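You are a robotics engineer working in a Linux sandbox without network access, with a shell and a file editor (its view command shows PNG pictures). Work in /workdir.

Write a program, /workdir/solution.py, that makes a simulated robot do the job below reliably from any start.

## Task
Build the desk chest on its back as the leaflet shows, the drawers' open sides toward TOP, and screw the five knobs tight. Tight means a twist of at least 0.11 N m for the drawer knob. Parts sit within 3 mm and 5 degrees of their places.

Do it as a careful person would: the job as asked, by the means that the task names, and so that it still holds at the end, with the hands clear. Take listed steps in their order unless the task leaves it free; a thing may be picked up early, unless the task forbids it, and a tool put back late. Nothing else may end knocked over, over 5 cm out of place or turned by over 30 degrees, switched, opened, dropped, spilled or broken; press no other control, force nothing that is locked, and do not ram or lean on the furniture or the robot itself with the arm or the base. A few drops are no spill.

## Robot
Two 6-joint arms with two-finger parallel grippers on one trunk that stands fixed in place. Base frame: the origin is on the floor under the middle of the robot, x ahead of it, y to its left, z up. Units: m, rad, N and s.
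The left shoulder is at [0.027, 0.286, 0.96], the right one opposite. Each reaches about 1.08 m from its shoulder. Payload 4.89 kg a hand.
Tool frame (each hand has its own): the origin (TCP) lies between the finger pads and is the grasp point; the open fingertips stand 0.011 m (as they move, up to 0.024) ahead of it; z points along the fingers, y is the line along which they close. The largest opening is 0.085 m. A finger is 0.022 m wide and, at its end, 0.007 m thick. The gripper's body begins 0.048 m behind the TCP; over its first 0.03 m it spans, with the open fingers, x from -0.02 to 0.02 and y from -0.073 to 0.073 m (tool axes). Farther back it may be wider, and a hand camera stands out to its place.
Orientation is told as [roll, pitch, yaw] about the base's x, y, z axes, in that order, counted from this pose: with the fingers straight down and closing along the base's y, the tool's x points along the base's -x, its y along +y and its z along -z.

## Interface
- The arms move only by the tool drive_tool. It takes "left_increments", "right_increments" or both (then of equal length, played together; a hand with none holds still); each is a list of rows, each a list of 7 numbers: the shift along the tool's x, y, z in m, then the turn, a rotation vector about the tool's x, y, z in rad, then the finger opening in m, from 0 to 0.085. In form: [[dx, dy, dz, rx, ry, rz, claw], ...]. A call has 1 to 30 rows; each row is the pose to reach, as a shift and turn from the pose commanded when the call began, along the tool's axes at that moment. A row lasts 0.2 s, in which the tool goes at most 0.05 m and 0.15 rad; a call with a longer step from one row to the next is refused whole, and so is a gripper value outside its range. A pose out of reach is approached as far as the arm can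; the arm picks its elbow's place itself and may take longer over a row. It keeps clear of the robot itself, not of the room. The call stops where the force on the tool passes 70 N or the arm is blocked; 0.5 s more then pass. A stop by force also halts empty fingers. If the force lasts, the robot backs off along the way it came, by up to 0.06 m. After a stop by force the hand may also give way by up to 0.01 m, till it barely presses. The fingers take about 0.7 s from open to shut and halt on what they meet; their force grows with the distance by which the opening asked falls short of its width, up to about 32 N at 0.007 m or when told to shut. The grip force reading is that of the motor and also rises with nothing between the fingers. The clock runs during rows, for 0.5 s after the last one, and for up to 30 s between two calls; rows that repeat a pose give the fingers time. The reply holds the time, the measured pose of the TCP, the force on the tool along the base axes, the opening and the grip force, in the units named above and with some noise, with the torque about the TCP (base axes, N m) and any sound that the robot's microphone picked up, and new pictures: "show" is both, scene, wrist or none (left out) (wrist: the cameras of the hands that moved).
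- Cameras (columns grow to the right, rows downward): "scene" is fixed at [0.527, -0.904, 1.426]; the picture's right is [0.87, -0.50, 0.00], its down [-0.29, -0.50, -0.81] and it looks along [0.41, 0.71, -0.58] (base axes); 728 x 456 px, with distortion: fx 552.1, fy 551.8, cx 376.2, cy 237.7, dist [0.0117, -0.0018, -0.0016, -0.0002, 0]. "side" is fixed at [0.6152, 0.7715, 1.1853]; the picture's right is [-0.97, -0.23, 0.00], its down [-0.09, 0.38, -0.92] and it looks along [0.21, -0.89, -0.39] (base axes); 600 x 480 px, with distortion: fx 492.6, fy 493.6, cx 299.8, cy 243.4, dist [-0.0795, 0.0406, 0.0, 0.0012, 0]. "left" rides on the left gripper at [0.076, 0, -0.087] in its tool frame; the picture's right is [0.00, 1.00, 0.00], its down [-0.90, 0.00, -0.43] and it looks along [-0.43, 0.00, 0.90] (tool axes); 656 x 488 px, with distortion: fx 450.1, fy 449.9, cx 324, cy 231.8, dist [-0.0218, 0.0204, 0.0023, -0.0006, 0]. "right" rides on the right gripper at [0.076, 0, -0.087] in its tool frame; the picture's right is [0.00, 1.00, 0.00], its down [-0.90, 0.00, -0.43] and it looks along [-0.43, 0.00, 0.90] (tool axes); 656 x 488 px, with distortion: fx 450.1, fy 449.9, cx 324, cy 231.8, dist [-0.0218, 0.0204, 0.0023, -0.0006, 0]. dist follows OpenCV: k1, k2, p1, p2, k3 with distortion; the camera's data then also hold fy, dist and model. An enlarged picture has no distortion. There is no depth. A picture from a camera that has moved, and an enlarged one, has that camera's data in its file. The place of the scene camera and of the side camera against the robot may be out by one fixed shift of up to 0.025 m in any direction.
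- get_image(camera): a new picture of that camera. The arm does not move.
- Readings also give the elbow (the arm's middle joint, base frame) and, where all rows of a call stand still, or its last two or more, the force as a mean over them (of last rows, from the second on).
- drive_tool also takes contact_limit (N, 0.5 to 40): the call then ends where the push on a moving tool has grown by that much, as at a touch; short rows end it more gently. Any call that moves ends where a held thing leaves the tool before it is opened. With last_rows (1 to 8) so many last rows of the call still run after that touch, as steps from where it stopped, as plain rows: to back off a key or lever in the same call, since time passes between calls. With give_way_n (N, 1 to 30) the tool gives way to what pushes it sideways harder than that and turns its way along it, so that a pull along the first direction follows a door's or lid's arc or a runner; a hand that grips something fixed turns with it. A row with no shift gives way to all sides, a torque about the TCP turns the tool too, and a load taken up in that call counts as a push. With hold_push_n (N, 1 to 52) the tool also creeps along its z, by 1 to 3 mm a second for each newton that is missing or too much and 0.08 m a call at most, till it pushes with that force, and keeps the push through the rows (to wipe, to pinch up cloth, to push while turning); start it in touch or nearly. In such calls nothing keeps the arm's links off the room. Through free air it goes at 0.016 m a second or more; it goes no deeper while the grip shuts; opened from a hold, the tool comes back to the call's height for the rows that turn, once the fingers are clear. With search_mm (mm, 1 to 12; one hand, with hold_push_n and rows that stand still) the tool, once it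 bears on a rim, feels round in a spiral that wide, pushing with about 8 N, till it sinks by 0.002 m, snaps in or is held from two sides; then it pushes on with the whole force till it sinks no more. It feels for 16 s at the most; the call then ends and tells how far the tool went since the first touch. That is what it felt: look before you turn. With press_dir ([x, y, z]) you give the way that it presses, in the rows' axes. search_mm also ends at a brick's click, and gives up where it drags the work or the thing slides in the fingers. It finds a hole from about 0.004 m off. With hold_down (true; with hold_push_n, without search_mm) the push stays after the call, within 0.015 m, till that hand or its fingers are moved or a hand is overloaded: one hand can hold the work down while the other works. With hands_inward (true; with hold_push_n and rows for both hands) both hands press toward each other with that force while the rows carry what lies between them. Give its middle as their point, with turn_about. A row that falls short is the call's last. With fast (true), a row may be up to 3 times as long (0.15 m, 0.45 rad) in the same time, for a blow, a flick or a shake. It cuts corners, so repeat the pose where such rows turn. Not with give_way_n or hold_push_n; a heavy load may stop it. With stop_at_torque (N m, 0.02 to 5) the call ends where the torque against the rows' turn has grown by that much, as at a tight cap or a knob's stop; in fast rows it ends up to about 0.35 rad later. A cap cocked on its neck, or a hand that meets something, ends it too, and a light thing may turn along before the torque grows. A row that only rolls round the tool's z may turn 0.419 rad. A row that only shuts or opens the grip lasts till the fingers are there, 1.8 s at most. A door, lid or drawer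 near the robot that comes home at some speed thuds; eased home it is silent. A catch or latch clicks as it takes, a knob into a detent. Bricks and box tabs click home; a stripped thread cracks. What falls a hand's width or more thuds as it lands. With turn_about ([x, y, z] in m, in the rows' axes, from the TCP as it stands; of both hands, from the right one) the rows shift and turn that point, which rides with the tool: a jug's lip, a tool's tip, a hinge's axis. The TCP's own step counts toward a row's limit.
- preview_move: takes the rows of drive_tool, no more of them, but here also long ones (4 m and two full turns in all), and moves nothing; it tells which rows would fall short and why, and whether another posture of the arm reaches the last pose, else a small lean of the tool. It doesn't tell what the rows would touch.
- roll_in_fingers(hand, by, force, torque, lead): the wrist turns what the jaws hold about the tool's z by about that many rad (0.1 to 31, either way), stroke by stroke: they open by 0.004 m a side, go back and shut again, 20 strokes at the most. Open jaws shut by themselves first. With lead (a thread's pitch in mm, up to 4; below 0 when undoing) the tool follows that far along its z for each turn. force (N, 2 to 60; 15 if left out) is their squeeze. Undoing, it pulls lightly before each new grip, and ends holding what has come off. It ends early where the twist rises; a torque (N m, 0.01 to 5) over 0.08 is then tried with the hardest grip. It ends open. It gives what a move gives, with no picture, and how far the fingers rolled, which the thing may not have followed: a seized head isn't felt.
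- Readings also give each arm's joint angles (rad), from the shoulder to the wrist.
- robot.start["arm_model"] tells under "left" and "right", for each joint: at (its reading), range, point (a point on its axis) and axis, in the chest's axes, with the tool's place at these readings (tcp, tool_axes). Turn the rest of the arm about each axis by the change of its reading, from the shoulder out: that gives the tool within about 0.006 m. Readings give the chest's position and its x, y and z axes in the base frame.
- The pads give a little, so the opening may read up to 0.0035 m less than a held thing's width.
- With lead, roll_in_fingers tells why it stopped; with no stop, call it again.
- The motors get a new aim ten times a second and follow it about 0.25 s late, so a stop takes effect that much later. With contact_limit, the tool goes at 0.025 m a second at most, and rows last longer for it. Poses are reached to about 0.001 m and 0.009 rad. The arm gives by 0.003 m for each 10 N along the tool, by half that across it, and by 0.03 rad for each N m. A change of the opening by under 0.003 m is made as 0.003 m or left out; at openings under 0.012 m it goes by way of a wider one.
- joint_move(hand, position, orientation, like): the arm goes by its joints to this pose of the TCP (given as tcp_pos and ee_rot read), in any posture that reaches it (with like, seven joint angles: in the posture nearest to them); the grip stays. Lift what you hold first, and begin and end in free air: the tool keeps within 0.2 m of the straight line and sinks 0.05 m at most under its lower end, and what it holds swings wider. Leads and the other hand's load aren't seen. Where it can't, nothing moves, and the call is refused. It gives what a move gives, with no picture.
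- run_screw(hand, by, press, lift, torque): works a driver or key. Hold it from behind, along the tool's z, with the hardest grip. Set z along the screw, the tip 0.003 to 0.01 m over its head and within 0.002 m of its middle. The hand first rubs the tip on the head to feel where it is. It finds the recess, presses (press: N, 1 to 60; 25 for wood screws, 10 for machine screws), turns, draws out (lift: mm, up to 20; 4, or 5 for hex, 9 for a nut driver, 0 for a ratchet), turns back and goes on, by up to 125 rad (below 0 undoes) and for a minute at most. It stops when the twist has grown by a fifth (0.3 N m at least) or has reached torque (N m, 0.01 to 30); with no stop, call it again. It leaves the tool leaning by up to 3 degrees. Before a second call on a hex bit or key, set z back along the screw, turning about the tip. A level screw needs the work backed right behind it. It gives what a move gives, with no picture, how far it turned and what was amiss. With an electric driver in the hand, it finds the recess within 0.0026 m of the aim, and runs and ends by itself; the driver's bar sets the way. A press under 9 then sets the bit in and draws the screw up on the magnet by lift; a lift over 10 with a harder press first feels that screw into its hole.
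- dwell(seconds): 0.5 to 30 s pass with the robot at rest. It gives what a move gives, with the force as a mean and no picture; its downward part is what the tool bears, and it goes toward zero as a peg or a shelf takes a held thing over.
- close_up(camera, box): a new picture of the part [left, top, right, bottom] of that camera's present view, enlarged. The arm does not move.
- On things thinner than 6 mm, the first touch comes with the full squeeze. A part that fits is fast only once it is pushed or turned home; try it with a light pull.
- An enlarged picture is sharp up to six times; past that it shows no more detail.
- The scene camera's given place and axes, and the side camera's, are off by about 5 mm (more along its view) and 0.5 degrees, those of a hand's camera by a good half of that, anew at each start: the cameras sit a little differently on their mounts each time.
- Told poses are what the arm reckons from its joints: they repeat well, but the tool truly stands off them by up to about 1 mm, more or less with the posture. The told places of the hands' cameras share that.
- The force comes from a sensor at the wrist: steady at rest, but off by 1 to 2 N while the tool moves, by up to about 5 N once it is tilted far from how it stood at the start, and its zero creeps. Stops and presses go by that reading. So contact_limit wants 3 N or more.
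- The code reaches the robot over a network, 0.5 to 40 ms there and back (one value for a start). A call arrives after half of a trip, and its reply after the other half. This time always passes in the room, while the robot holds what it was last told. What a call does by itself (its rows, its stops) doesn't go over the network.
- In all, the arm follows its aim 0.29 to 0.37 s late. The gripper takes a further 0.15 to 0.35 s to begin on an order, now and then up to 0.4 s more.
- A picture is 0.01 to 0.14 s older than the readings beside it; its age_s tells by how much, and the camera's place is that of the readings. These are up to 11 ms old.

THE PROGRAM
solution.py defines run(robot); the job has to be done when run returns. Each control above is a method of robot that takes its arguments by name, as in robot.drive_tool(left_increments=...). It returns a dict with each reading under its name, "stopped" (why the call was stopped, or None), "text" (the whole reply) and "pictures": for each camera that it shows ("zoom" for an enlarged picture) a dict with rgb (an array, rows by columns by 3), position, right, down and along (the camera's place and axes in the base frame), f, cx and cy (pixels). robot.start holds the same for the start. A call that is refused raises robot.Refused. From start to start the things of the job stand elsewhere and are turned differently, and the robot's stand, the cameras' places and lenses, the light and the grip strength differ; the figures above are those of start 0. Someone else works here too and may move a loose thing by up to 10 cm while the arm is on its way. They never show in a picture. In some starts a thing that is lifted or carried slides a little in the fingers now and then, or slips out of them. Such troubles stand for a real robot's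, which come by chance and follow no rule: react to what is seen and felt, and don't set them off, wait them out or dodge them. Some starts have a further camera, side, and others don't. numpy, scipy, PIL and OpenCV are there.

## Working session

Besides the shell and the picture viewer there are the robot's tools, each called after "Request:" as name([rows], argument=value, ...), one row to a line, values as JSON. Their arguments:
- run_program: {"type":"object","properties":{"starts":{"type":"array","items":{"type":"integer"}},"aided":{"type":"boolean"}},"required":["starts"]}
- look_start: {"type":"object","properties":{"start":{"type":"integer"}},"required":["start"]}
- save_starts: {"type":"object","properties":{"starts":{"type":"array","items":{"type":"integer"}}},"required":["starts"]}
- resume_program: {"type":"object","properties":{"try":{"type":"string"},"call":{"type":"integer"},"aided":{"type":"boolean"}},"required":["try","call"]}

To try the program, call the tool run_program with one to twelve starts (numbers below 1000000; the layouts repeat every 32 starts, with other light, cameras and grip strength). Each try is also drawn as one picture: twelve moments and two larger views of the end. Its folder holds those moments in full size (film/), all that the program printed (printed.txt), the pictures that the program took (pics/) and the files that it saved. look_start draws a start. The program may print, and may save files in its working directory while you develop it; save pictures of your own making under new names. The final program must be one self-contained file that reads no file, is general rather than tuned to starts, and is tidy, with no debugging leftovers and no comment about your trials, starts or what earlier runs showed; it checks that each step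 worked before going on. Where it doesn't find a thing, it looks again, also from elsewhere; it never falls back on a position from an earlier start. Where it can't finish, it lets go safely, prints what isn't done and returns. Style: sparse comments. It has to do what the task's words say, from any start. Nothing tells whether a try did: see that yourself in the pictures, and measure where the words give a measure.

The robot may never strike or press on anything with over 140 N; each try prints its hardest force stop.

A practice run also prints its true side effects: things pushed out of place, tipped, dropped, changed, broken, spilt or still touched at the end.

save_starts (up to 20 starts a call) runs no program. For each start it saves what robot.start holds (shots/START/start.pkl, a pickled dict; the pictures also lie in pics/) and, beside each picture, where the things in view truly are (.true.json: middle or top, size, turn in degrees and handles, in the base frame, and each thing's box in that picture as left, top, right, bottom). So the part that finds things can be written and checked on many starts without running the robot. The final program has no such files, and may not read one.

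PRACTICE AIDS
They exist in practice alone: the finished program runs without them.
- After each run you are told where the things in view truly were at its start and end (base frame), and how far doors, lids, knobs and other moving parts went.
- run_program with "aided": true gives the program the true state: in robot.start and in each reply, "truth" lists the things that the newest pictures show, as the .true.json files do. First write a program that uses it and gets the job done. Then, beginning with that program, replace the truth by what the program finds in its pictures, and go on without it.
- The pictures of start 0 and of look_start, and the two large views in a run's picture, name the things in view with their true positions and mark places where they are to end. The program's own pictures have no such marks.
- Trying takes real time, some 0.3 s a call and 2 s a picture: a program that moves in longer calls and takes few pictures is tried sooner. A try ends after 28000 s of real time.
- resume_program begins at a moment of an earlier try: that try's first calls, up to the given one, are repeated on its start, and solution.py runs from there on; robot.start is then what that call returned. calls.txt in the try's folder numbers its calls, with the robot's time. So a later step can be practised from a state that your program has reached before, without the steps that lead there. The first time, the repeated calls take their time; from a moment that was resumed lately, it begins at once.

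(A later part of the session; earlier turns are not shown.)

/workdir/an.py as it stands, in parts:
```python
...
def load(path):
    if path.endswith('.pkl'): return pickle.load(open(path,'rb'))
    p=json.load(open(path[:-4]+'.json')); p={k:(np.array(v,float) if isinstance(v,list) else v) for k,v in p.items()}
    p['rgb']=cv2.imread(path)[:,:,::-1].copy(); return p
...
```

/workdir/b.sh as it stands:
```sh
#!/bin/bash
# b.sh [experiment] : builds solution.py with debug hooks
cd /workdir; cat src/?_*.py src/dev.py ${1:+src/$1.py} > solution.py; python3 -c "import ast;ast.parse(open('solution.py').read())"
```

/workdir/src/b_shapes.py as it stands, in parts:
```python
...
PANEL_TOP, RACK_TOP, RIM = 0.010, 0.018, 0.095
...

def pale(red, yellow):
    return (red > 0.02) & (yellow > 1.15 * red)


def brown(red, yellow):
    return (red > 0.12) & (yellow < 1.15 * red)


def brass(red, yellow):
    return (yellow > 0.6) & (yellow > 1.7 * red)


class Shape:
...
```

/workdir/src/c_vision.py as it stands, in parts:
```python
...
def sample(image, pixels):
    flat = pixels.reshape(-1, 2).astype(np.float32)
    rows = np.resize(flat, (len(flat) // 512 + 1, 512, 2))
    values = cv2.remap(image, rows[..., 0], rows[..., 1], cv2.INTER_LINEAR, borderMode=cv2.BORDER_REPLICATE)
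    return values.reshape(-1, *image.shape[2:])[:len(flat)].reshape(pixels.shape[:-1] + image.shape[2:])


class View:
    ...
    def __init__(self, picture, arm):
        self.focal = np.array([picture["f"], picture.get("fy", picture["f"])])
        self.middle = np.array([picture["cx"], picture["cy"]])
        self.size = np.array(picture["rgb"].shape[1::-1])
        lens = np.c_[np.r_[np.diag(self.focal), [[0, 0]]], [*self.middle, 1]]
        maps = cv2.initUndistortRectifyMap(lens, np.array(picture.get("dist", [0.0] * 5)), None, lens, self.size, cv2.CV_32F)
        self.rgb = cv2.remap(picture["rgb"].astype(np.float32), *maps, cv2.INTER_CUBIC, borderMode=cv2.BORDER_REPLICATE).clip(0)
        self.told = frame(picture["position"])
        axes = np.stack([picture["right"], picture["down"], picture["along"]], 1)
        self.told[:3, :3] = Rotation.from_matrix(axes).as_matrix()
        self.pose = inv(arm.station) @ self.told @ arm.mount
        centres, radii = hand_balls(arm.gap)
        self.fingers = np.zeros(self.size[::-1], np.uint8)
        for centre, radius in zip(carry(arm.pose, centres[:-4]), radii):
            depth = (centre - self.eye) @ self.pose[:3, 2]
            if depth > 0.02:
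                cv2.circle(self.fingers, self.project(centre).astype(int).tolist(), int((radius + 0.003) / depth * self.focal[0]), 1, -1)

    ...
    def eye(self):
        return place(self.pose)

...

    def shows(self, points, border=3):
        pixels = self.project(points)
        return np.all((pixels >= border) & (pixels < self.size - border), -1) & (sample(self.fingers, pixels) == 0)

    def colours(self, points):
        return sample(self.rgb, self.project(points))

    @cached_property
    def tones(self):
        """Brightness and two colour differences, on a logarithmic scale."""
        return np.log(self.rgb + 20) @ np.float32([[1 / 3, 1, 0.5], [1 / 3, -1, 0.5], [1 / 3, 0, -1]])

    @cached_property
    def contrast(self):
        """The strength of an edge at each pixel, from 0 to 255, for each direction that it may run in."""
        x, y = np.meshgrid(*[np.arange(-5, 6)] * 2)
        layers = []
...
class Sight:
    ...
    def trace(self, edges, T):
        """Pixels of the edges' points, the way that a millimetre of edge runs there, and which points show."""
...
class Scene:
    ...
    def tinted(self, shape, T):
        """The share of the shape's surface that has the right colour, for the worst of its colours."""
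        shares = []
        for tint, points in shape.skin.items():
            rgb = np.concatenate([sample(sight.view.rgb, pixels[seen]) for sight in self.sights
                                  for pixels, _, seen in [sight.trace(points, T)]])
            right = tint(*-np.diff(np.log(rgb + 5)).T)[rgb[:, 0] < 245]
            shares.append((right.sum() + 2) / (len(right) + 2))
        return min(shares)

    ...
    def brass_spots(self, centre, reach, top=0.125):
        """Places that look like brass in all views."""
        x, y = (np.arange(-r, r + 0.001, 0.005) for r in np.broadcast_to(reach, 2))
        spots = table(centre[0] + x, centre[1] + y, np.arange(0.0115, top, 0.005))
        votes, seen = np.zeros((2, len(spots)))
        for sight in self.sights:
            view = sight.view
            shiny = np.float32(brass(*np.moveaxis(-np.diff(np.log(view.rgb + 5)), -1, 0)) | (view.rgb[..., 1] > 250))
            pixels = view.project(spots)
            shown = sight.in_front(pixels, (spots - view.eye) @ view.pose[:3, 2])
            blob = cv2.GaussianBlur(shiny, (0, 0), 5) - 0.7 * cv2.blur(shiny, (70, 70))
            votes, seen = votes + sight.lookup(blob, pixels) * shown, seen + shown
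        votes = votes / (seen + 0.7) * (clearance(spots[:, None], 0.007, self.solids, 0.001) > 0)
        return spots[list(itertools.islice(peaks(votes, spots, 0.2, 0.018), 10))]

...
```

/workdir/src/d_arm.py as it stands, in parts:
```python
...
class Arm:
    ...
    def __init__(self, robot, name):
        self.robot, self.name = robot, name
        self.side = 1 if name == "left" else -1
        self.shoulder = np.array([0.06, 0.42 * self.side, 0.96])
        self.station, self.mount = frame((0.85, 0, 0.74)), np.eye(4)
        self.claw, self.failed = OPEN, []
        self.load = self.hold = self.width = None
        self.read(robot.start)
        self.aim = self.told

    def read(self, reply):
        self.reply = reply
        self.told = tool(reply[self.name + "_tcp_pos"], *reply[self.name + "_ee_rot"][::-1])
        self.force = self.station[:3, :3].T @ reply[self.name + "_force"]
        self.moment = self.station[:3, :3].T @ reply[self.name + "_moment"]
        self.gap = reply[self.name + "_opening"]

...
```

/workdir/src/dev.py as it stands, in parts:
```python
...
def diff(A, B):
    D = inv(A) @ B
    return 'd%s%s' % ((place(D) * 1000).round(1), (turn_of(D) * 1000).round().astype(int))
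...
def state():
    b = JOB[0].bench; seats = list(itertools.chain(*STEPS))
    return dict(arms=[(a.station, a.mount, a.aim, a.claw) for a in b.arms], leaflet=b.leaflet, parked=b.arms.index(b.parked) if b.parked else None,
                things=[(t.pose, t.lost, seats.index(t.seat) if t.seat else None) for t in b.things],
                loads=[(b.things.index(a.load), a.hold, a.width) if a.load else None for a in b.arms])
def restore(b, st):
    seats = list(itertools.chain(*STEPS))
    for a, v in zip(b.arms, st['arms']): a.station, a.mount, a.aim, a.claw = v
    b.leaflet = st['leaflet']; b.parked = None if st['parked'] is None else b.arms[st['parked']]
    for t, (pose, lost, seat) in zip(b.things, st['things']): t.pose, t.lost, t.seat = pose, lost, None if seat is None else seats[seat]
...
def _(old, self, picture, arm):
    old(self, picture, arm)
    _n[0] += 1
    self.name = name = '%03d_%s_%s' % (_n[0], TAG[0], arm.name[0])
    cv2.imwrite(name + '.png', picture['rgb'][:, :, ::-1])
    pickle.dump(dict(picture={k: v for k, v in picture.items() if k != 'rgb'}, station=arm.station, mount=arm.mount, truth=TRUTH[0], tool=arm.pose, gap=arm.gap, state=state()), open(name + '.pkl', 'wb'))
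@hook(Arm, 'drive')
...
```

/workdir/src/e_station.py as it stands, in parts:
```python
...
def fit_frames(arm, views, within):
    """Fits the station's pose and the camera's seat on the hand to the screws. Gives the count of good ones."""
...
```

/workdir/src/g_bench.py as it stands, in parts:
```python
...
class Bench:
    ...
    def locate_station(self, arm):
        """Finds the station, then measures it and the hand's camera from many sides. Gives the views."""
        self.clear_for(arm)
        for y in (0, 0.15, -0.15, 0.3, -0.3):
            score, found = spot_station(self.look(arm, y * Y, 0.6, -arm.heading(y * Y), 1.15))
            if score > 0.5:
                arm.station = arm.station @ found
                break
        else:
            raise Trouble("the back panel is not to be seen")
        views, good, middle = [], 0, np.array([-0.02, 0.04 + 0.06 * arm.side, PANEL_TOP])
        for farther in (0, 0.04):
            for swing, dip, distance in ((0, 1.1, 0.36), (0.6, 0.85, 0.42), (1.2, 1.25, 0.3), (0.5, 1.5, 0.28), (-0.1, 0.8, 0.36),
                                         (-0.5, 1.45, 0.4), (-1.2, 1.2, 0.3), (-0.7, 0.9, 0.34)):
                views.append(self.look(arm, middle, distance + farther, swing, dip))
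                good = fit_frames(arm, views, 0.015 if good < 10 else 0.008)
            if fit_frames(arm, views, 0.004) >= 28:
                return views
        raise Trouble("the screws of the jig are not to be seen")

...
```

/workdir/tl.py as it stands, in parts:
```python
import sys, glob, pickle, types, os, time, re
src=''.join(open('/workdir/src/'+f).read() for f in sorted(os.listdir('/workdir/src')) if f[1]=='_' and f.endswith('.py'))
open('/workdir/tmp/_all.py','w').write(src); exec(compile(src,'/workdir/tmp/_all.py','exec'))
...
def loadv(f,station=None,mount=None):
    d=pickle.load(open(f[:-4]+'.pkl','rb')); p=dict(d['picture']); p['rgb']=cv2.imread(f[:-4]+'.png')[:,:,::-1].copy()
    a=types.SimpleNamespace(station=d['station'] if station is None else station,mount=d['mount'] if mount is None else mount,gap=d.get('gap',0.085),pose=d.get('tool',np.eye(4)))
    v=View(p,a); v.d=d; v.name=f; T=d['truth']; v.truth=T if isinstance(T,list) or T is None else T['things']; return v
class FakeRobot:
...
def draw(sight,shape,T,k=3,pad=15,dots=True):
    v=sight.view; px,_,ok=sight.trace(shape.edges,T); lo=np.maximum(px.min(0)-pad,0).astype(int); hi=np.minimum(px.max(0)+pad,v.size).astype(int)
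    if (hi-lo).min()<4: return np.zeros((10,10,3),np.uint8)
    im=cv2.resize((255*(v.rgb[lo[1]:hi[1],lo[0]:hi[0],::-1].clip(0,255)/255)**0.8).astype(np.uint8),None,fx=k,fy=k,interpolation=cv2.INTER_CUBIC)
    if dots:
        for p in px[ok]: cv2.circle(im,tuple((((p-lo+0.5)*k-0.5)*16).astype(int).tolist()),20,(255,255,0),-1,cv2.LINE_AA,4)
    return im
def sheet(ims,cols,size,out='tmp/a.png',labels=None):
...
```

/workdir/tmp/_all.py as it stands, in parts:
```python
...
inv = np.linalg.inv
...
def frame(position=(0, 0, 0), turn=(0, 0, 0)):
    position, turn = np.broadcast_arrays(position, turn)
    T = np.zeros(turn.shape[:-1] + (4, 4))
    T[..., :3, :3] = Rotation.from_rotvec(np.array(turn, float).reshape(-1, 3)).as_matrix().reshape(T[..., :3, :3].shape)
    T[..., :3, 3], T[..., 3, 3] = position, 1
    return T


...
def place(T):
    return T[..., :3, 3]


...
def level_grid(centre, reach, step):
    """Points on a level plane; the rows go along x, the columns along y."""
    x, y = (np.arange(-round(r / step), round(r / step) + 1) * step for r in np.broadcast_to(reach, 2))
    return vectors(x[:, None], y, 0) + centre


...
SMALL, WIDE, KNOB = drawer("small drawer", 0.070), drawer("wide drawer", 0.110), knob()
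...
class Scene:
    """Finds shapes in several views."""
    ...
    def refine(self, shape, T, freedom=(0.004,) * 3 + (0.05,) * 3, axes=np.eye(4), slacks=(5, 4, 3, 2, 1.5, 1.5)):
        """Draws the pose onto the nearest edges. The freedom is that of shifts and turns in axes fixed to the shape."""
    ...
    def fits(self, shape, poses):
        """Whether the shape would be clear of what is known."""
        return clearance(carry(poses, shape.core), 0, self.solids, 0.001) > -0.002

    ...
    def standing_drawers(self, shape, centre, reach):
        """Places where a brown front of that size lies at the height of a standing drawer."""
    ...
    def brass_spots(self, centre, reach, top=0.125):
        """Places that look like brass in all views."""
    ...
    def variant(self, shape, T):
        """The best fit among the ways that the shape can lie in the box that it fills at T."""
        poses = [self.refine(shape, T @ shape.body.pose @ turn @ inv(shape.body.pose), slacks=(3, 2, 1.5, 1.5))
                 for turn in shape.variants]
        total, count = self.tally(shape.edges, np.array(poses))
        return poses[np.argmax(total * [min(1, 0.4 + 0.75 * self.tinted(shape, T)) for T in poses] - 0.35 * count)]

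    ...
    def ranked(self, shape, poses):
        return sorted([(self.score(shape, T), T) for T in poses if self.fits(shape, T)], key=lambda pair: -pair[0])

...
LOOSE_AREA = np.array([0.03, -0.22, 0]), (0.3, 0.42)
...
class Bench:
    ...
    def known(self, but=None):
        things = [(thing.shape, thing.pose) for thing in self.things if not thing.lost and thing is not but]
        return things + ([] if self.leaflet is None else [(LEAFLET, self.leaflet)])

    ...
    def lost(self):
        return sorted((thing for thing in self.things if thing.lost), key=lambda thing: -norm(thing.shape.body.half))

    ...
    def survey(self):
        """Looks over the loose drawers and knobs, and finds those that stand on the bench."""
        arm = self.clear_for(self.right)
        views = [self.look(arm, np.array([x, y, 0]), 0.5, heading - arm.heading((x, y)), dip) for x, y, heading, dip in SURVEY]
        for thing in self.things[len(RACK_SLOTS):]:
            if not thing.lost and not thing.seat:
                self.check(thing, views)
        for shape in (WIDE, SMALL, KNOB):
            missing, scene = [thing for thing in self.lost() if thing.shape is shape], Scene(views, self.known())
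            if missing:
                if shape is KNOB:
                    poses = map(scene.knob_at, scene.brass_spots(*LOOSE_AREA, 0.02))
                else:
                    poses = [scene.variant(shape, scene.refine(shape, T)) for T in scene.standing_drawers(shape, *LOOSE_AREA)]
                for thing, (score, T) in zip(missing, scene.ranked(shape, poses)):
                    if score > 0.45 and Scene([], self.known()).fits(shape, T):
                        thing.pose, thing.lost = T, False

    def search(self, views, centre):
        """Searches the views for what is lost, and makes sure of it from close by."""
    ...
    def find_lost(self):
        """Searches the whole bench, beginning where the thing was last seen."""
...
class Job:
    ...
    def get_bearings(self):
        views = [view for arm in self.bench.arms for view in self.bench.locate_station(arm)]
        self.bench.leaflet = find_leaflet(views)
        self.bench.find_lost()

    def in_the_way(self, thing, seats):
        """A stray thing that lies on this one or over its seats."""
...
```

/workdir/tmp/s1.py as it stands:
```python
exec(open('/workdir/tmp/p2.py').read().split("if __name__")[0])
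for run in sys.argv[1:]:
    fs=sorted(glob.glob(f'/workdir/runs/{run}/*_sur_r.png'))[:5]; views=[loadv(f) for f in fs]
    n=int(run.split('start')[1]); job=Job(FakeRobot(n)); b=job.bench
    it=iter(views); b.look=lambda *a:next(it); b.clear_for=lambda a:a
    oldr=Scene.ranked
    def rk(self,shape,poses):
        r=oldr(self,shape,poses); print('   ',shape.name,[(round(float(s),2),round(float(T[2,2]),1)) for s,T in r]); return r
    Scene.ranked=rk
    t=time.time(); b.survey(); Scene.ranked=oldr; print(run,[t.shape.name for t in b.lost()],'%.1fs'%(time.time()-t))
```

View /workdir/tmp/a.png

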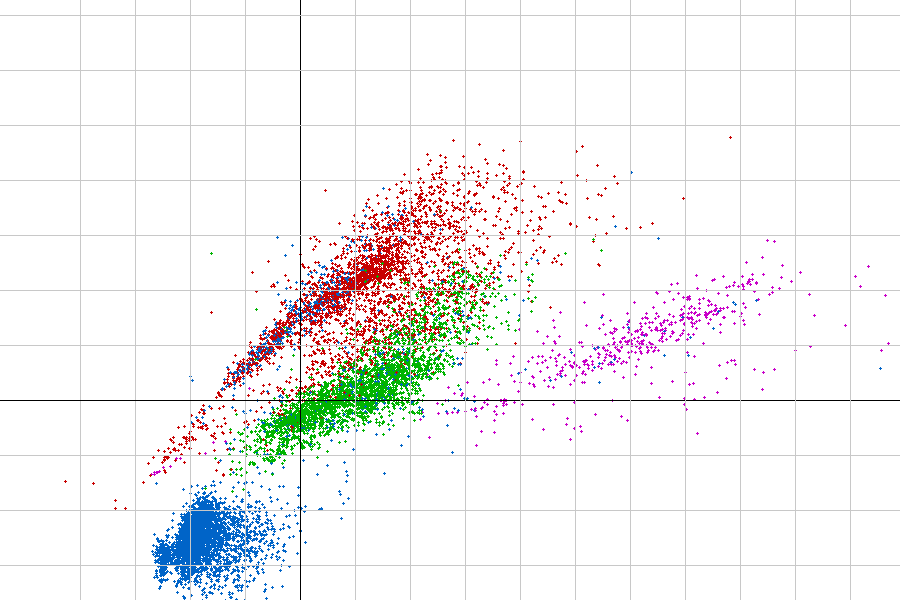

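```bash
cd /workdir && python3 - <<'E'
import re
def sub(f,a,b,n=1):
    s=open(f).read(); assert a in s,(f,a); open(f,'w').write(s.replace(a,b) if n==0 else s.replace(a,b,n))
sub('src/b_shapes.py','''def pale(red, yellow):
    return (red > 0.02) & (yellow > 1.15 * red)


def brown(red, yellow):
    return (red > 0.12) & (yellow < 1.15 * red)


def brass(red, yellow):
    return (yellow > 0.6) & (yellow > 1.7 * red)
''','''def pale(red, yellow):
    """Like the next two, it takes hues as measured against those of the back panel."""
    return (red > -0.13) & (red < 0.08 + 0.6 * yellow) & (red > 0.4 * yellow - 0.13)


def brown(red, yellow):
    return (red > -0.1) & (red > 0.02 + 0.55 * yellow)


def brass(red, yellow):
    return (yellow > 0.28) & (red < 0.5 * yellow - 0.08)
''')
sub('src/c_vision.py','''        self.pose = inv(arm.station) @ self.told @ arm.mount
''','''        self.pose, self.cast = inv(arm.station) @ self.told @ arm.mount, arm.cast
''')
sub('src/c_vision.py','''    @cached_property
    def tones(self):''','''    def hues(self, rgb):
        """How much redder and how much yellower than the back panel the colours are."""
        return np.moveaxis(-np.diff(np.log(rgb + 5)) - self.cast, -1, 0)

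    @cached_property
    def tones(self):''')
sub('src/c_vision.py','''            rgb = np.concatenate([sample(sight.view.rgb, pixels[seen]) for sight in self.sights
                                  for pixels, _, seen in [sight.trace(points, T)]])
            right = tint(*-np.diff(np.log(rgb + 5)).T)[rgb[:, 0] < 245]
            shares.append((right.sum() + 2) / (len(right) + 2))
''','''            right = [True, True]
            for sight in self.sights:
                pixels, _, seen = sight.trace(points, T)
                rgb = sample(sight.view.rgb, pixels[seen])
                right.extend(tint(*sight.view.hues(rgb[rgb[:, 0] < 245])))
            shares.append(np.mean(right))
''')
sub('src/c_vision.py','''brass(*np.moveaxis(-np.diff(np.log(view.rgb + 5)), -1, 0))''','''brass(*view.hues(view.rgb))''')
sub('src/d_arm.py','''        self.station, self.mount = frame((0.85, 0, 0.74)), np.eye(4)
''','''        self.station, self.mount, self.cast = frame((0.85, 0, 0.74)), np.eye(4), np.zeros(2)
''')
sub('src/g_bench.py','''            if fit_frames(arm, views, 0.004) >= 28:
''','''            if fit_frames(arm, views, 0.004) >= 28:
                arm.cast = colour_cast(views)
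''')
open('src/e_station.py','a').write('''

def colour_cast(views):
    """The hues of the bare back panel."""
    panel = level_grid(PANEL_TOP * Z, (0.07, 0.1), 0.02)
    rgb = np.concatenate([view.colours(panel[view.shows(panel)]) for view in views])
    return np.median(views[0].hues(rgb[rgb[:, 0] <= max(245, np.median(rgb[:, 0]))]), 1)
''')
sub('src/dev.py','(a.station, a.mount, a.aim, a.claw) for','(a.station, a.mount, a.aim, a.claw, a.cast) for')
sub('src/dev.py','a.station, a.mount, a.aim, a.claw = v','a.station, a.mount, a.aim, a.claw, a.cast = v')
sub('src/dev.py','station=arm.station, mount=arm.mount, truth','station=arm.station, mount=arm.mount, cast=arm.cast, truth')
sub('tl.py',"gap=d.get('gap',0.085),","cast=d['cast'] if 'cast' in d else cast_of(f),gap=d.get('gap',0.085),")
open('tl.py','a').write('''
_casts={}
def cast_of(f):
    key=os.path.dirname(f),f[-5]
    if key not in _casts:
        _casts[key]=np.zeros(2)
        fs=sorted(glob.glob(key[0]+f'/*_cal_{key[1]}.png'))[1:9]
        if fs:
            last=pickle.load(open(fs[-1][:-4]+'.pkl','rb'))
            _casts[key]=colour_cast([loadv(g,last['station'],last['mount']) for g in fs])
        else: _casts[key]=np.array([0.13,0.29])
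    return _casts[key]
''')
E
cat > sub.py <<'E'
def sub(f,a,b,n=1):
    f=f if '/' in f else [g for g in __import__('glob').glob('/workdir/src/'+f+'*.py')][0]
    s=open(f).read(); assert a in s,(f,a); assert n==0 or s.count(a)==1,('many',f,a); open(f,'w').write(s.replace(a,b))
E
python3 tmp/s1.py $(cd runs; ls -d 023_*)
```

```text
    wide drawer [(0.76, 1.0), (0.72, 1.0), (0.52, 1.0), (0.35, 1.0), (0.33, 1.0), (0.32, 1.0), (0.28, 1.0), (0.27, 1.0), (0.27, 1.0), (0.25, 1.0), (0.21, 1.0), (0.2, 1.0), (0.18, -1.0), (0.17, 1.0), (0.12, 1.0), (0.08, 1.0)]
    small drawer [(0.74, 1.0), (0.68, 1.0), (0.65, 1.0), (0.31, 1.0), (0.2, 1.0), (0.11, 1.0), (0.1, 1.0), (0.08, 1.0)]
    knob [(0.7, 1.0), (0.68, 1.0), (0.66, 1.0), (0.66, 1.0), (0.56, 1.0)]
023_start1 [] 4.8s
    wide drawer [(0.76, 1.0), (0.75, 1.0), (0.58, 1.0), (0.46, 1.0), (0.41, 1.0), (0.38, 1.0), (0.31, 1.0), (0.3, 1.0), (0.28, 1.0), (0.25, 1.0), (0.22, -1.0), (0.22, 1.0), (0.18, 1.0), (0.12, 1.0), (0.09, 1.0)]
    small drawer [(0.77, 1.0), (0.68, 1.0), (0.64, 1.0), (0.28, 1.0), (0.22, 1.0), (0.13, 1.0), (0.11, 1.0), (0.09, 1.0)]
    knob [(0.68, 1.0), (0.67, 1.0), (0.66, 1.0), (0.65, 1.0), (0.33, -1.0)]
023_start12 ['knob'] 6.2s
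    wide drawer [(0.71, 1.0), (0.7, 1.0), (0.47, 1.0), (0.38, 1.0), (0.36, 1.0), (0.27, 1.0), (0.25, 1.0), (0.24, 1.0), (0.2, 1.0), (0.19, 1.0), (0.09, 1.0), (0.06, 1.0)]
    small drawer [(0.73, 1.0), (0.68, 1.0), (0.65, 1.0), (0.3, 1.0), (0.1, 1.0), (0.09, 1.0), (0.06, 1.0)]
    knob [(0.69, 1.0), (0.67, 1.0), (0.65, 1.0), (0.61, 1.0), (0.58, 1.0), (0.55, 1.0)]
023_start13 [] 6.3s
    wide drawer [(0.73, 1.0), (0.71, 1.0), (0.52, 1.0), (0.36, 1.0), (0.32, 1.0), (0.26, 1.0), (0.25, -1.0), (0.11, 1.0), (0.08, 1.0)]
    small drawer [(0.71, 1.0), (0.7, 1.0), (0.66, 1.0), (0.2, 1.0), (0.11, 1.0), (0.1, 1.0), (0.08, 1.0)]
    knob [(0.69, 1.0), (0.68, 1.0), (0.67, 1.0), (0.65, 1.0), (0.51, 0.9)]
023_start2 [] 6.1s
    wide drawer [(0.74, 1.0), (0.61, 1.0), (0.54, 1.0), (0.5, 1.0), (0.35, 1.0), (0.26, -1.0), (0.21, -1.0), (0.17, 1.0), (0.11, 1.0), (0.07, 1.0)]
    small drawer [(0.68, 1.0), (0.66, 1.0), (0.65, 1.0), (0.26, -1.0), (0.19, 1.0), (0.09, 1.0), (0.09, 1.0), (0.08, 1.0)]
    knob [(0.67, 1.0), (0.65, 1.0), (0.65, 1.0), (0.58, 1.0), (0.58, 1.0), (0.45, 0.9)]
023_start3 [] 5.7s
    wide drawer [(0.71, 1.0), (0.71, 1.0), (0.44, 1.0), (0.42, 1.0), (0.38, 1.0), (0.34, 1.0), (0.24, 1.0), (0.24, 1.0), (0.11, 1.0), (0.08, 1.0)]
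    small drawer [(0.73, 1.0), (0.7, 1.0), (0.69, 1.0), (0.29, -1.0), (0.12, 1.0), (0.11, 1.0), (0.07, 1.0)]
    knob [(0.7, 1.0), (0.69, 1.0), (0.68, 1.0), (0.65, 1.0), (0.58, 1.0)]
023_start5 [] 6.5s
    wide drawer [(0.73, 1.0), (0.72, 1.0), (0.39, 1.0), (0.38, 1.0), (0.36, 1.0), (0.29, 1.0), (0.28, 1.0), (0.27, 1.0), (0.27, 1.0), (0.26, 1.0), (0.25, 1.0), (0.24, 1.0), (0.19, 1.0), (0.16, 1.0), (0.11, 1.0), (0.07, 1.0)]
    small drawer [(0.71, 1.0), (0.67, 1.0), (0.63, 1.0), (0.27, 1.0), (0.18, 1.0), (0.16, 1.0), (0.12, 1.0), (0.1, 1.0), (0.07, 1.0)]
    knob [(0.71, 1.0), (0.67, 1.0), (0.65, 1.0), (0.64, 1.0), (0.59, 1.0), (0.49, 1.0), (0.3, 1.0)]
023_start6 [] 7.3s
    wide drawer [(0.73, 1.0), (0.73, 1.0), (0.38, 1.0), (0.37, 1.0), (0.31, 1.0), (0.31, 1.0), (0.3, 1.0), (0.29, 1.0), (0.27, 1.0), (0.25, 1.0), (0.24, 1.0), (0.23, 1.0), (0.11, 1.0), (0.07, 1.0), (0.06, -1.0)]
    small drawer [(0.73, 1.0), (0.72, 1.0), (0.71, 1.0), (0.19, 1.0), (0.18, 1.0), (0.12, 1.0), (0.1, 1.0), (0.07, -1.0)]
    knob [(0.73, 1.0), (0.72, 1.0), (0.7, 1.0), (0.69, 1.0), (0.64, 1.0)]
023_start7 [] 6.3s
    wide drawer [(0.69, 1.0), (0.61, 1.0), (0.41, 1.0), (0.31, 1.0), (0.25, 1.0), (0.21, 1.0), (0.2, 1.0), (0.17, 1.0), (0.1, 1.0), (0.07, 1.0)]
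    small drawer [(0.7, 1.0), (0.68, 1.0), (0.68, 1.0), (0.17, 1.0), (0.16, 1.0), (0.11, 1.0), (0.09, 1.0), (0.07, 1.0)]
    knob [(0.68, 1.0), (0.67, 1.0), (0.66, 1.0), (0.65, 1.0), (0.64, 1.0), (0.55, 1.0), (0.48, 0.9)]
023_start8 [] 5.7s
    wide drawer [(0.75, 1.0), (0.72, 1.0), (0.39, 1.0), (0.37, 1.0), (0.29, 1.0), (0.25, 1.0), (0.25, 1.0), (0.24, 1.0), (0.24, 1.0), (0.23, 1.0), (0.23, 1.0), (0.2, 1.0), (0.17, -1.0), (0.1, 1.0), (0.07, 1.0), (0.05, -1.0)]
    small drawer [(0.75, 1.0), (0.69, 1.0), (0.65, 1.0), (0.16, 1.0), (0.1, 1.0), (0.09, 1.0), (0.06, 1.0)]
    knob [(0.69, 1.0), (0.66, 1.0), (0.64, 1.0), (0.63, 1.0), (0.63, 1.0), (0.35, 0.2)]
023_start9 [] 5.6s
```

```bash
cd /workdir && cat > tmp/s3.py <<'E'
exec(open('/workdir/tmp/p2.py').read().split("if __name__")[0])
ims=[];labels=[]
for run in sys.argv[1:]:
    fs=sorted(glob.glob(f'/workdir/runs/{run}/*_sur_r.png'))[:5]; views=[loadv(f) for f in fs]
    n=int(run.split('start')[1]); job=Job(FakeRobot(n)); b=job.bench
    it=iter(views); b.look=lambda *a:next(it); b.clear_for=lambda a:a
    oldr=Scene.ranked
    def rk(self,shape,poses):
        r=oldr(self,shape,poses)
        if shape is KNOB:
            print(run,[(round(float(s),2),place(T).round(3)) for s,T in r])
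            for s,T in r[4:6]:
                for sg in self.sights:
                    if sg.view.shows(place(T)): ims.append(draw(sg,KNOB,T,4,20)); labels.append('%s %.2f'%(run[4:],s))
        return r
    Scene.ranked=rk
    b.survey(); Scene.ranked=oldr
sheet(ims,8,(140,140),labels=labels)
E
python3 tmp/s3.py 023_start12 023_start13 023_start2 023_start8
```

```text
023_start12 [(0.68, array([-0.113, -0.191,  0.011])), (0.67, array([-0.154, -0.04 ,  0.012])), (0.66, array([ 0.09 , -0.194,  0.013])), (0.65, array([-0.181, -0.456,  0.011])), (0.33, array([-0.182, -0.465,  0.006]))]
023_start13 [(0.69, array([-0.024, -0.455,  0.013])), (0.67, array([-0.141, -0.075,  0.013])), (0.65, array([-0.197,  0.029,  0.011])), (0.61, array([-0.099, -0.295,  0.016])), (0.58, array([-0.097, -0.199,  0.01 ])), (0.55, array([-0.019, -0.461,  0.008]))]
023_start2 [(0.69, array([-0.132, -0.114,  0.013])), (0.68, array([-0.058, -0.365,  0.012])), (0.67, array([-0.042, -0.427,  0.013])), (0.65, array([-0.209, -0.043,  0.012])), (0.51, array([-0.185, -0.167,  0.013]))]
023_start8 [(0.68, array([ 0.182, -0.319,  0.012])), (0.67, array([-0.19 , -0.174,  0.014])), (0.66, array([-0.063, -0.303,  0.012])), (0.65, array([ 0.022, -0.377,  0.012])), (0.64, array([ 0.081, -0.266,  0.013])), (0.55, array([ 0.175, -0.315,  0.02 ])), (0.48, array([ 0.029, -0.383,  0.008]))]
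```

View /workdir/tmp/a.png

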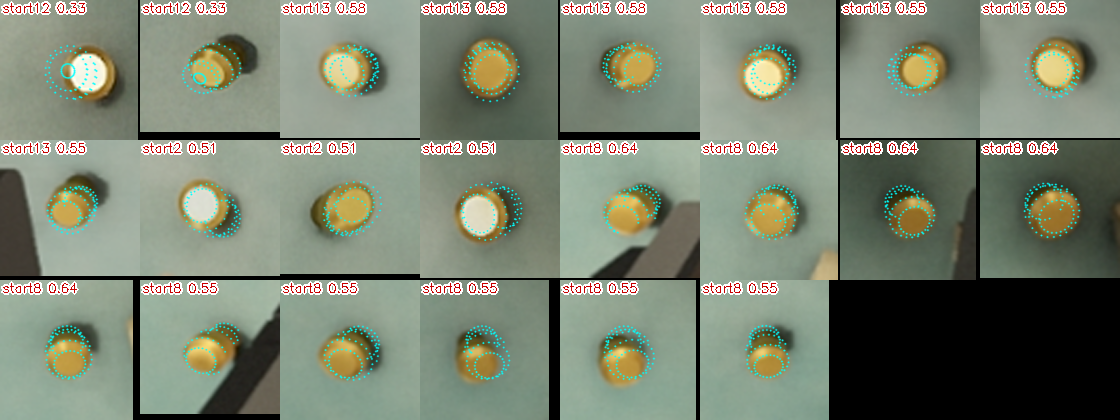

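```bash
cd /workdir && python3 - <<'E'
from sub import sub
sub('g_','''            missing, scene = [thing for thing in self.lost() if thing.shape is shape], Scene(views, self.known())
            if missing:
                if shape is KNOB:
                    poses = map(scene.knob_at, scene.brass_spots(*LOOSE_AREA, 0.02))
                else:
                    poses = [scene.variant(shape, scene.refine(shape, T)) for T in scene.standing_drawers(shape, *LOOSE_AREA)]
                for thing, (score, T) in zip(missing, scene.ranked(shape, poses)):
                    if score > 0.45 and Scene([], self.known()).fits(shape, T):
                        thing.pose, thing.lost = T, False
''','''            missing, scene = [thing for thing in self.lost() if thing.shape is shape], Scene(views, self.known())
            if missing:
                if shape is KNOB:
                    poses = map(scene.knob_at, scene.brass_spots(*LOOSE_AREA, 0.02))
                else:
                    poses = [scene.variant(shape, scene.refine(shape, T)) for T in scene.standing_drawers(shape, *LOOSE_AREA)]
                for score, T in scene.ranked(shape, poses):
                    if missing and score > (0.45 if shape is KNOB else 0.55) and Scene([], self.known()).fits(shape, T):
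                        thing = missing.pop()
                        thing.pose, thing.lost = T, False
''')
sub('j_','''        self.bench.find_lost()

    def in_the''','''        self.bench.survey()

    def in_the''')
E
./b.sh
```

```text
(no output)
```

Request:
run_program(starts=[1], aided=true)

```text
start 1: the program ran to its end; ended at 554 s after 315 calls; force stops 0; side effects: none; picture: runs/028_start1/film.png
truly, at the start (base frame, m): chest side middle [0.739, 0.32, 0.789], turned 90.0 degrees; chest side middle [0.739, 0.265, 0.789], turned -90.0 degrees; chest top middle [0.91, 0.22, 0.787], turned -90.0 degrees; chest shelf middle [0.96, 0.22, 0.787], turned -90.0 degrees; chest floor middle [0.86, 0.22, 0.787], turned -90.0 degrees; drawer divider middle [0.785, 0.21, 0.786], turned -90.0 degrees; drawer divider middle [0.785, 0.158, 0.786], turned -90.0 degrees; drawer divider middle [0.785, 0.106, 0.786], turned -90.0 degrees; chest foot middle [0.69, 0.195, 0.787], turned -90.0 degrees; chest foot middle [0.69, 0.125, 0.787], turned -90.0 degrees; small drawer middle [0.693, -0.07, 0.787], turned 165.0 degrees; small drawer middle [0.651, -0.451, 0.787], turned -63.0 degrees; small drawer middle [0.858, -0.515, 0.787], turned 99.0 degrees; wide drawer middle [0.92, -0.416, 0.787], turned 11.0 degrees; wide drawer middle [1.019, -0.565, 0.787], turned 165.0 degrees; drawer knob middle [0.71, -0.202, 0.751], turned -125.0 degrees
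truly, at the end (base frame, m): chest side middle [0.837, 0.053, 0.762], turned 90.0 degrees; chest side middle [1.094, 0.275, 0.814], turned -106.0 degrees; chest top middle [0.904, 0.22, 0.787], turned -90.0 degrees; chest shelf middle [0.939, 0.21, 0.79], turned -88.0 degrees; chest floor middle [1.051, 0.416, 0.78], turned -105.0 degrees; drawer divider middle [0.785, 0.21, 0.786], turned -90.0 degrees; drawer divider middle [0.785, 0.158, 0.786], turned -90.0 degrees; drawer divider middle [0.785, 0.109, 0.787], turned -90.0 degrees; chest foot middle [0.69, 0.195, 0.787], turned -90.0 degrees; chest foot middle [0.69, 0.125, 0.787], turned -90.0 degrees; small drawer middle [0.693, -0.07, 0.787], turned 165.0 degrees; small drawer middle [0.651, -0.451, 0.787], turned -63.0 degrees; small drawer middle [0.858, -0.515, 0.787], turned 99.0 degrees; wide drawer middle [0.92, -0.416, 0.787], turned 11.0 degrees; wide drawer middle [1.019, -0.565, 0.787], turned 165.0 degrees; drawer knob middle [0.71, -0.202, 0.751], turned -125.0 degrees
Trouble: the floor jams
Trouble: the fingers did not get hold of a floor
Trouble: the left arm stopped: stopped in row 4 (left hand): the arm was blocked (forearm on something outside); the commanded pose is now the measured one
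Trouble: the fingers did not get hold of a floor
Stopped: the left camera cannot see [0.245 0.373 0.074]
Not done: left side, floor, top, shelf, right divider, left divider, lower divider, right foot, left foot, drawer 1, drawer 2, drawer 3, drawer 4, drawer 5, knob 1, knob 2, knob 3, knob 4, knob 5
```

View /workdir/runs/028_start1/film.png

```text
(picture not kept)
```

```bash
cd /workdir; grep -v '^    ' runs/028_start1/log.txt | cut -c1-200 | head -70
```

```text
SURVEY lost: []
BEARINGS T[ 0.849  -0.1001  0.7392][-0.  0.  0.] T[ 0.8487 -0.1021  0.7402][-0. -0. -0.] T[0.2436 0.1975 0.1315][0.4  0.43 1.57]
ADVANCE call 49 open 20
 check 025_study_l side ok s0.59 vis0.46 d[ 0.5  0.3 -0.7][ 7  2 -2] truth[0 0 1] y-90.0 t0
PLAN side T[-0.109   0.3653  0.0483][ 0.01  0.   -0.  ]  0.97 r w14 tip[-3  0 18] tilt0.39 -> right side
 last look d[ 0.  -0.2 -0. ][-1  0 -2]
 regard 27 first s0.28 d[0.1 0.  0.2][0 7 0]  truth[ 0 -1  1] y-90.0 t1
 regard 28  s0.26 d[ 0.1 -0.   0.3][0 5 0]  truth[0 1 1] y-90.0 t0
 check 030_home_r side seated s0.71 vis0.47 d[-0.  -0.9 -0.8][ 3  9 -1] truth[0 2 1] y-90.0 t0
ADVANCE call 78 open 19
 check 032_study_l side ok s0.57 vis0.42 d[-0.  -0.3 -0. ][-2 -6  3] truth[1 0 1] y90.0 t180
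PLAN side T[-0.1095  0.4203  0.049 ][0.01 0.   3.14]  0.47 l w14 tip[-3  0 -9] tilt0.13 -> left side
 last look d[-0. -0.  0.][ 0  0 -1]
 regard 34 first s0.25 d[0.3 0.  0.9][0 0 0]  truth[1 0 1] y90.0 t180
 regard 35  s0.18 d[ 0.1  0.  -0.3][0 4 0]  truth[1 0 1] y90.0 t180
 check 037_home_l side seated s0.53 vis0.42 d[-0.1  0.7  0.3][-5 -2  1] truth[2 1 1] y90.0 t180
ADVANCE call 105 open 18
 check 039_study_l floor ok s0.71 vis0.45 d[-0.3 -0.3  0.6][-14   5  -4] truth[1 0 1] y-90.0 t0
PLAN floor T[0.0113 0.3197 0.0471][-0.01 -0.01  1.57]  2.52 l w12 tip[20  0 26] tilt0.79 -> floor
 last look d[-0.  -0.1  0. ][-2  0 -2]
 regard 41 first s0.14 d[ 6.6 -0.   1. ][  0 222   0]  truth[0 0 1] y-90.0 t1
 regard 42  s0.23 d[ 3.1 -0.  -3.6][  0 220   0]  truth[ 0  3 -1] y-90.0 t0
 enter failed
 regard 43  s0.17 d[ 5.3  0.  -3. ][  0 231   0]  truth[ 0  4 -1] y-90.0 t3
 enter failed
 enter failed
 enter failed
TROUBLE the floor jams
 search 050_rev_l floor [0.004 0.527 0.03 ] [0.52, 0.51, 0.49] T[0.202  0.5112 0.0406][-0.33  0.45 -1.8 ] truth[3 3 1] y-106.0 t153 2s
 search 054_close_l floor [0.202 0.511 0.041] [0.59, 0.59, 0.52] T[0.2038 0.5143 0.0403][-0.33  0.44 -1.81] truth[1 0 1] y-106.0 t153 1s
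 check 050_rev_l floor ok s0.57 vis0.40 d[-1.   0.1 -0.7][-8 -2 -4] truth[ 1 -1  1] y-106.0 t153
 check 050_rev_l top LOST s0.28 vis0.24 d[0. 0. 0.][0 0 0] truth[-5  0  1] y-90.0 t10
 check 050_rev_l shelf LOST s0.14 vis0.25 d[0. 0. 0.][0 0 0] truth[-20 -15   4] y-88.0 t40
 check 050_rev_l divider ok s0.49 vis0.20 d[ 0.  -0.   0.3][-12   2 -12] truth[1 0 0] y-90.0 t0
 search 050_rev_l top [0.004 0.527 0.03 ] [0.47, 0.44, 0.42] T[0.0668 0.3191 0.0544][-0.42 -0.38  1.52] truth[-11   1  -7] y-90.0 t10 2s
 search 058_close_l top [0.067 0.319 0.054] [0.63, 0.56, 0.55] T[0.0615 0.3194 0.0494][-0.28 -0.28  1.55] truth[-6  1 -1] y-90.0 t11 1s
 search 050_rev_l shelf [0.004 0.527 0.03 ] [0.48, 0.48, 0.41] T[0.0908 0.3045 0.0504][-0.56 -0.52  1.54] truth[0 0 0] y-89.0 t40 1s
 search 062_close_l shelf [0.091 0.305 0.05 ] [0.52, 0.47, 0.39] T[0.0903 0.3051 0.05  ][-0.57 -0.54  1.54] truth[1 1 1] y-88.0 t41 1s
ADVANCE call 196 open 18
 check 064_study_l floor ok s0.62 vis0.64 d[0.9 0.1 0.5][3 2 4] truth[1 0 1] y-106.0 t153
PLAN floor T[0.2039 0.5143 0.04  ][-0.33  0.44 -1.81]  11.95 l w85 tip[-100    4    0] tilt1.09 -> HAND r w12 tip[0 0 0] tilt0.26
 last look d[ 0.1 -0.2  0.4][0 3 2]
TROUBLE the fingers did not get hold of a floor
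 check 072_rev_l floor ok s0.60 vis0.65 d[-0.1 -1.5 -0.4][ 2 -6  9] truth[1 0 1] y-105.0 t153
 check 072_rev_l top LOST s0.25 vis0.17 d[-0. -0.  0.][0 0 0] truth[-5  1 -1] y-90.0 t10
 check 072_rev_l shelf ok s0.54 vis0.31 d[ 1.2 -1.   0.2][6 2 2] truth[0 0 0] y-88.0 t40
 search 072_rev_l top [0.204 0.514 0.03 ] [0.57, 0.57, 0.56] T[0.0559 0.3186 0.0483][-0.14 -0.13  1.57] truth[0 1 0] y-90.0 t10 2s
 search 076_close_l top [0.056 0.319 0.048] [0.55, 0.53, 0.5] T[0.0633 0.3193 0.049 ][-0.3  -0.3   1.55] truth[-7  1 -1] y-90.0 t10 1s
ADVANCE call 232 open 18
 check 078_study_l floor ok s0.62 vis0.64 d[ 0.3  0.4 -0.1][-1  0  1] truth[1 0 1] y-105.0 t153
PLAN floor T[0.2027 0.5145 0.04  ][-0.33  0.44 -1.8 ]  12.11 l w85 tip[-100    4    0] tilt1.09 -> HAND r w12 tip[  0   0 -17] tilt0.13
 last look d[-0.2  0.2  0.3][ 0 -2  1]
TROUBLE the left arm stopped: stopped in row 4 (left hand): the arm was blocked (forearm on something outside); the commanded pose is now the measured one
 check 086_rev_l floor ok s0.60 vis0.65 d[-0.2 -0.4  0. ][-1  0 -1] truth[2 0 1] y-105.0 t153
 check 086_rev_l top ok s0.40 vis0.17 d[-0.6  0.8 -1.5][35 -1  2] truth[-7  1  1] y-90.0 t10
 check 086_rev_l shelf ok s0.54 vis0.27 d[0.5 0.2 0.2][-3  2  0] truth[1 1 0] y-88.0 t40
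ADVANCE call 256 open 18
 check 088_study_l floor ok s0.63 vis0.64 d[0.2 0.1 0.1][3 2 3] truth[1 0 1] y-105.0 t153
PLAN floor T[0.2024 0.5145 0.0402][-0.33  0.44 -1.8 ]  12.15 l w85 tip[-100    6    0] tilt1.11 -> HAND r w12 tip[0 0 0] tilt0.26
 last look d[ 0.1 -0.2  0.4][0 3 1]
TROUBLE the fingers did not get hold of a floor
 check 096_rev_l floor ok s0.60 vis0.65 d[-0.4 -0.1  0.2][21 -1 -8] truth[1 0 1] y-105.0 t154
 check 096_rev_l top LOST s0.34 vis0.17 d[-0.  0.  0.][0 0 0] truth[-7  1  1] y-90.0 t10
 check 096_rev_l shelf ok s0.54 vis0.31 d[ 0.7  0.1 -0.3][-1 -3 -2] truth[0 1 0] y-89.0 t40
 search 096_rev_l top [0.202 0.515 0.03 ] [0.49, 0.48, 0.47] T[0.0551 0.3228 0.0489][-0.13 -0.15  1.57] truth[ 1 -3 -1] y-90.0 t10 2s
 search 100_close_l top [0.055 0.323 0.049] [0.47, 0.44, 0.43] T[0.2325 0.2384 0.1014][-1.02  1.49  1.71] truth[-177   81  -53] y-90.0 t9 1s
 search 107_rev_l top [0.063 0.319 0.03 ] [0.49, 0.49, 0.47] T[0.0691 0.3187 0.0511][-0.44 -0.42  1.53] truth[-13   1  -3] y-90.0 t10 2s
 search 111_close_l top [0.069 0.319 0.051] [0.4, 0.38, 0.37] T[0.033  0.3148 0.1234][-0.24 -0.78 -1.62] truth[ 23   5 -76] y-90.0 t10 1s
 check 107_rev_l side LOST s0.11 vis0.29 d[0. 0. 0.][0 0 0] truth[-12  30 -27] y90.0 t96
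 check 107_rev_l floor ok s0.51 vis0.39 d[-0.4 -0.8 -0.6][-7  4  6] truth[2 0 1] y-105.0 t154
```

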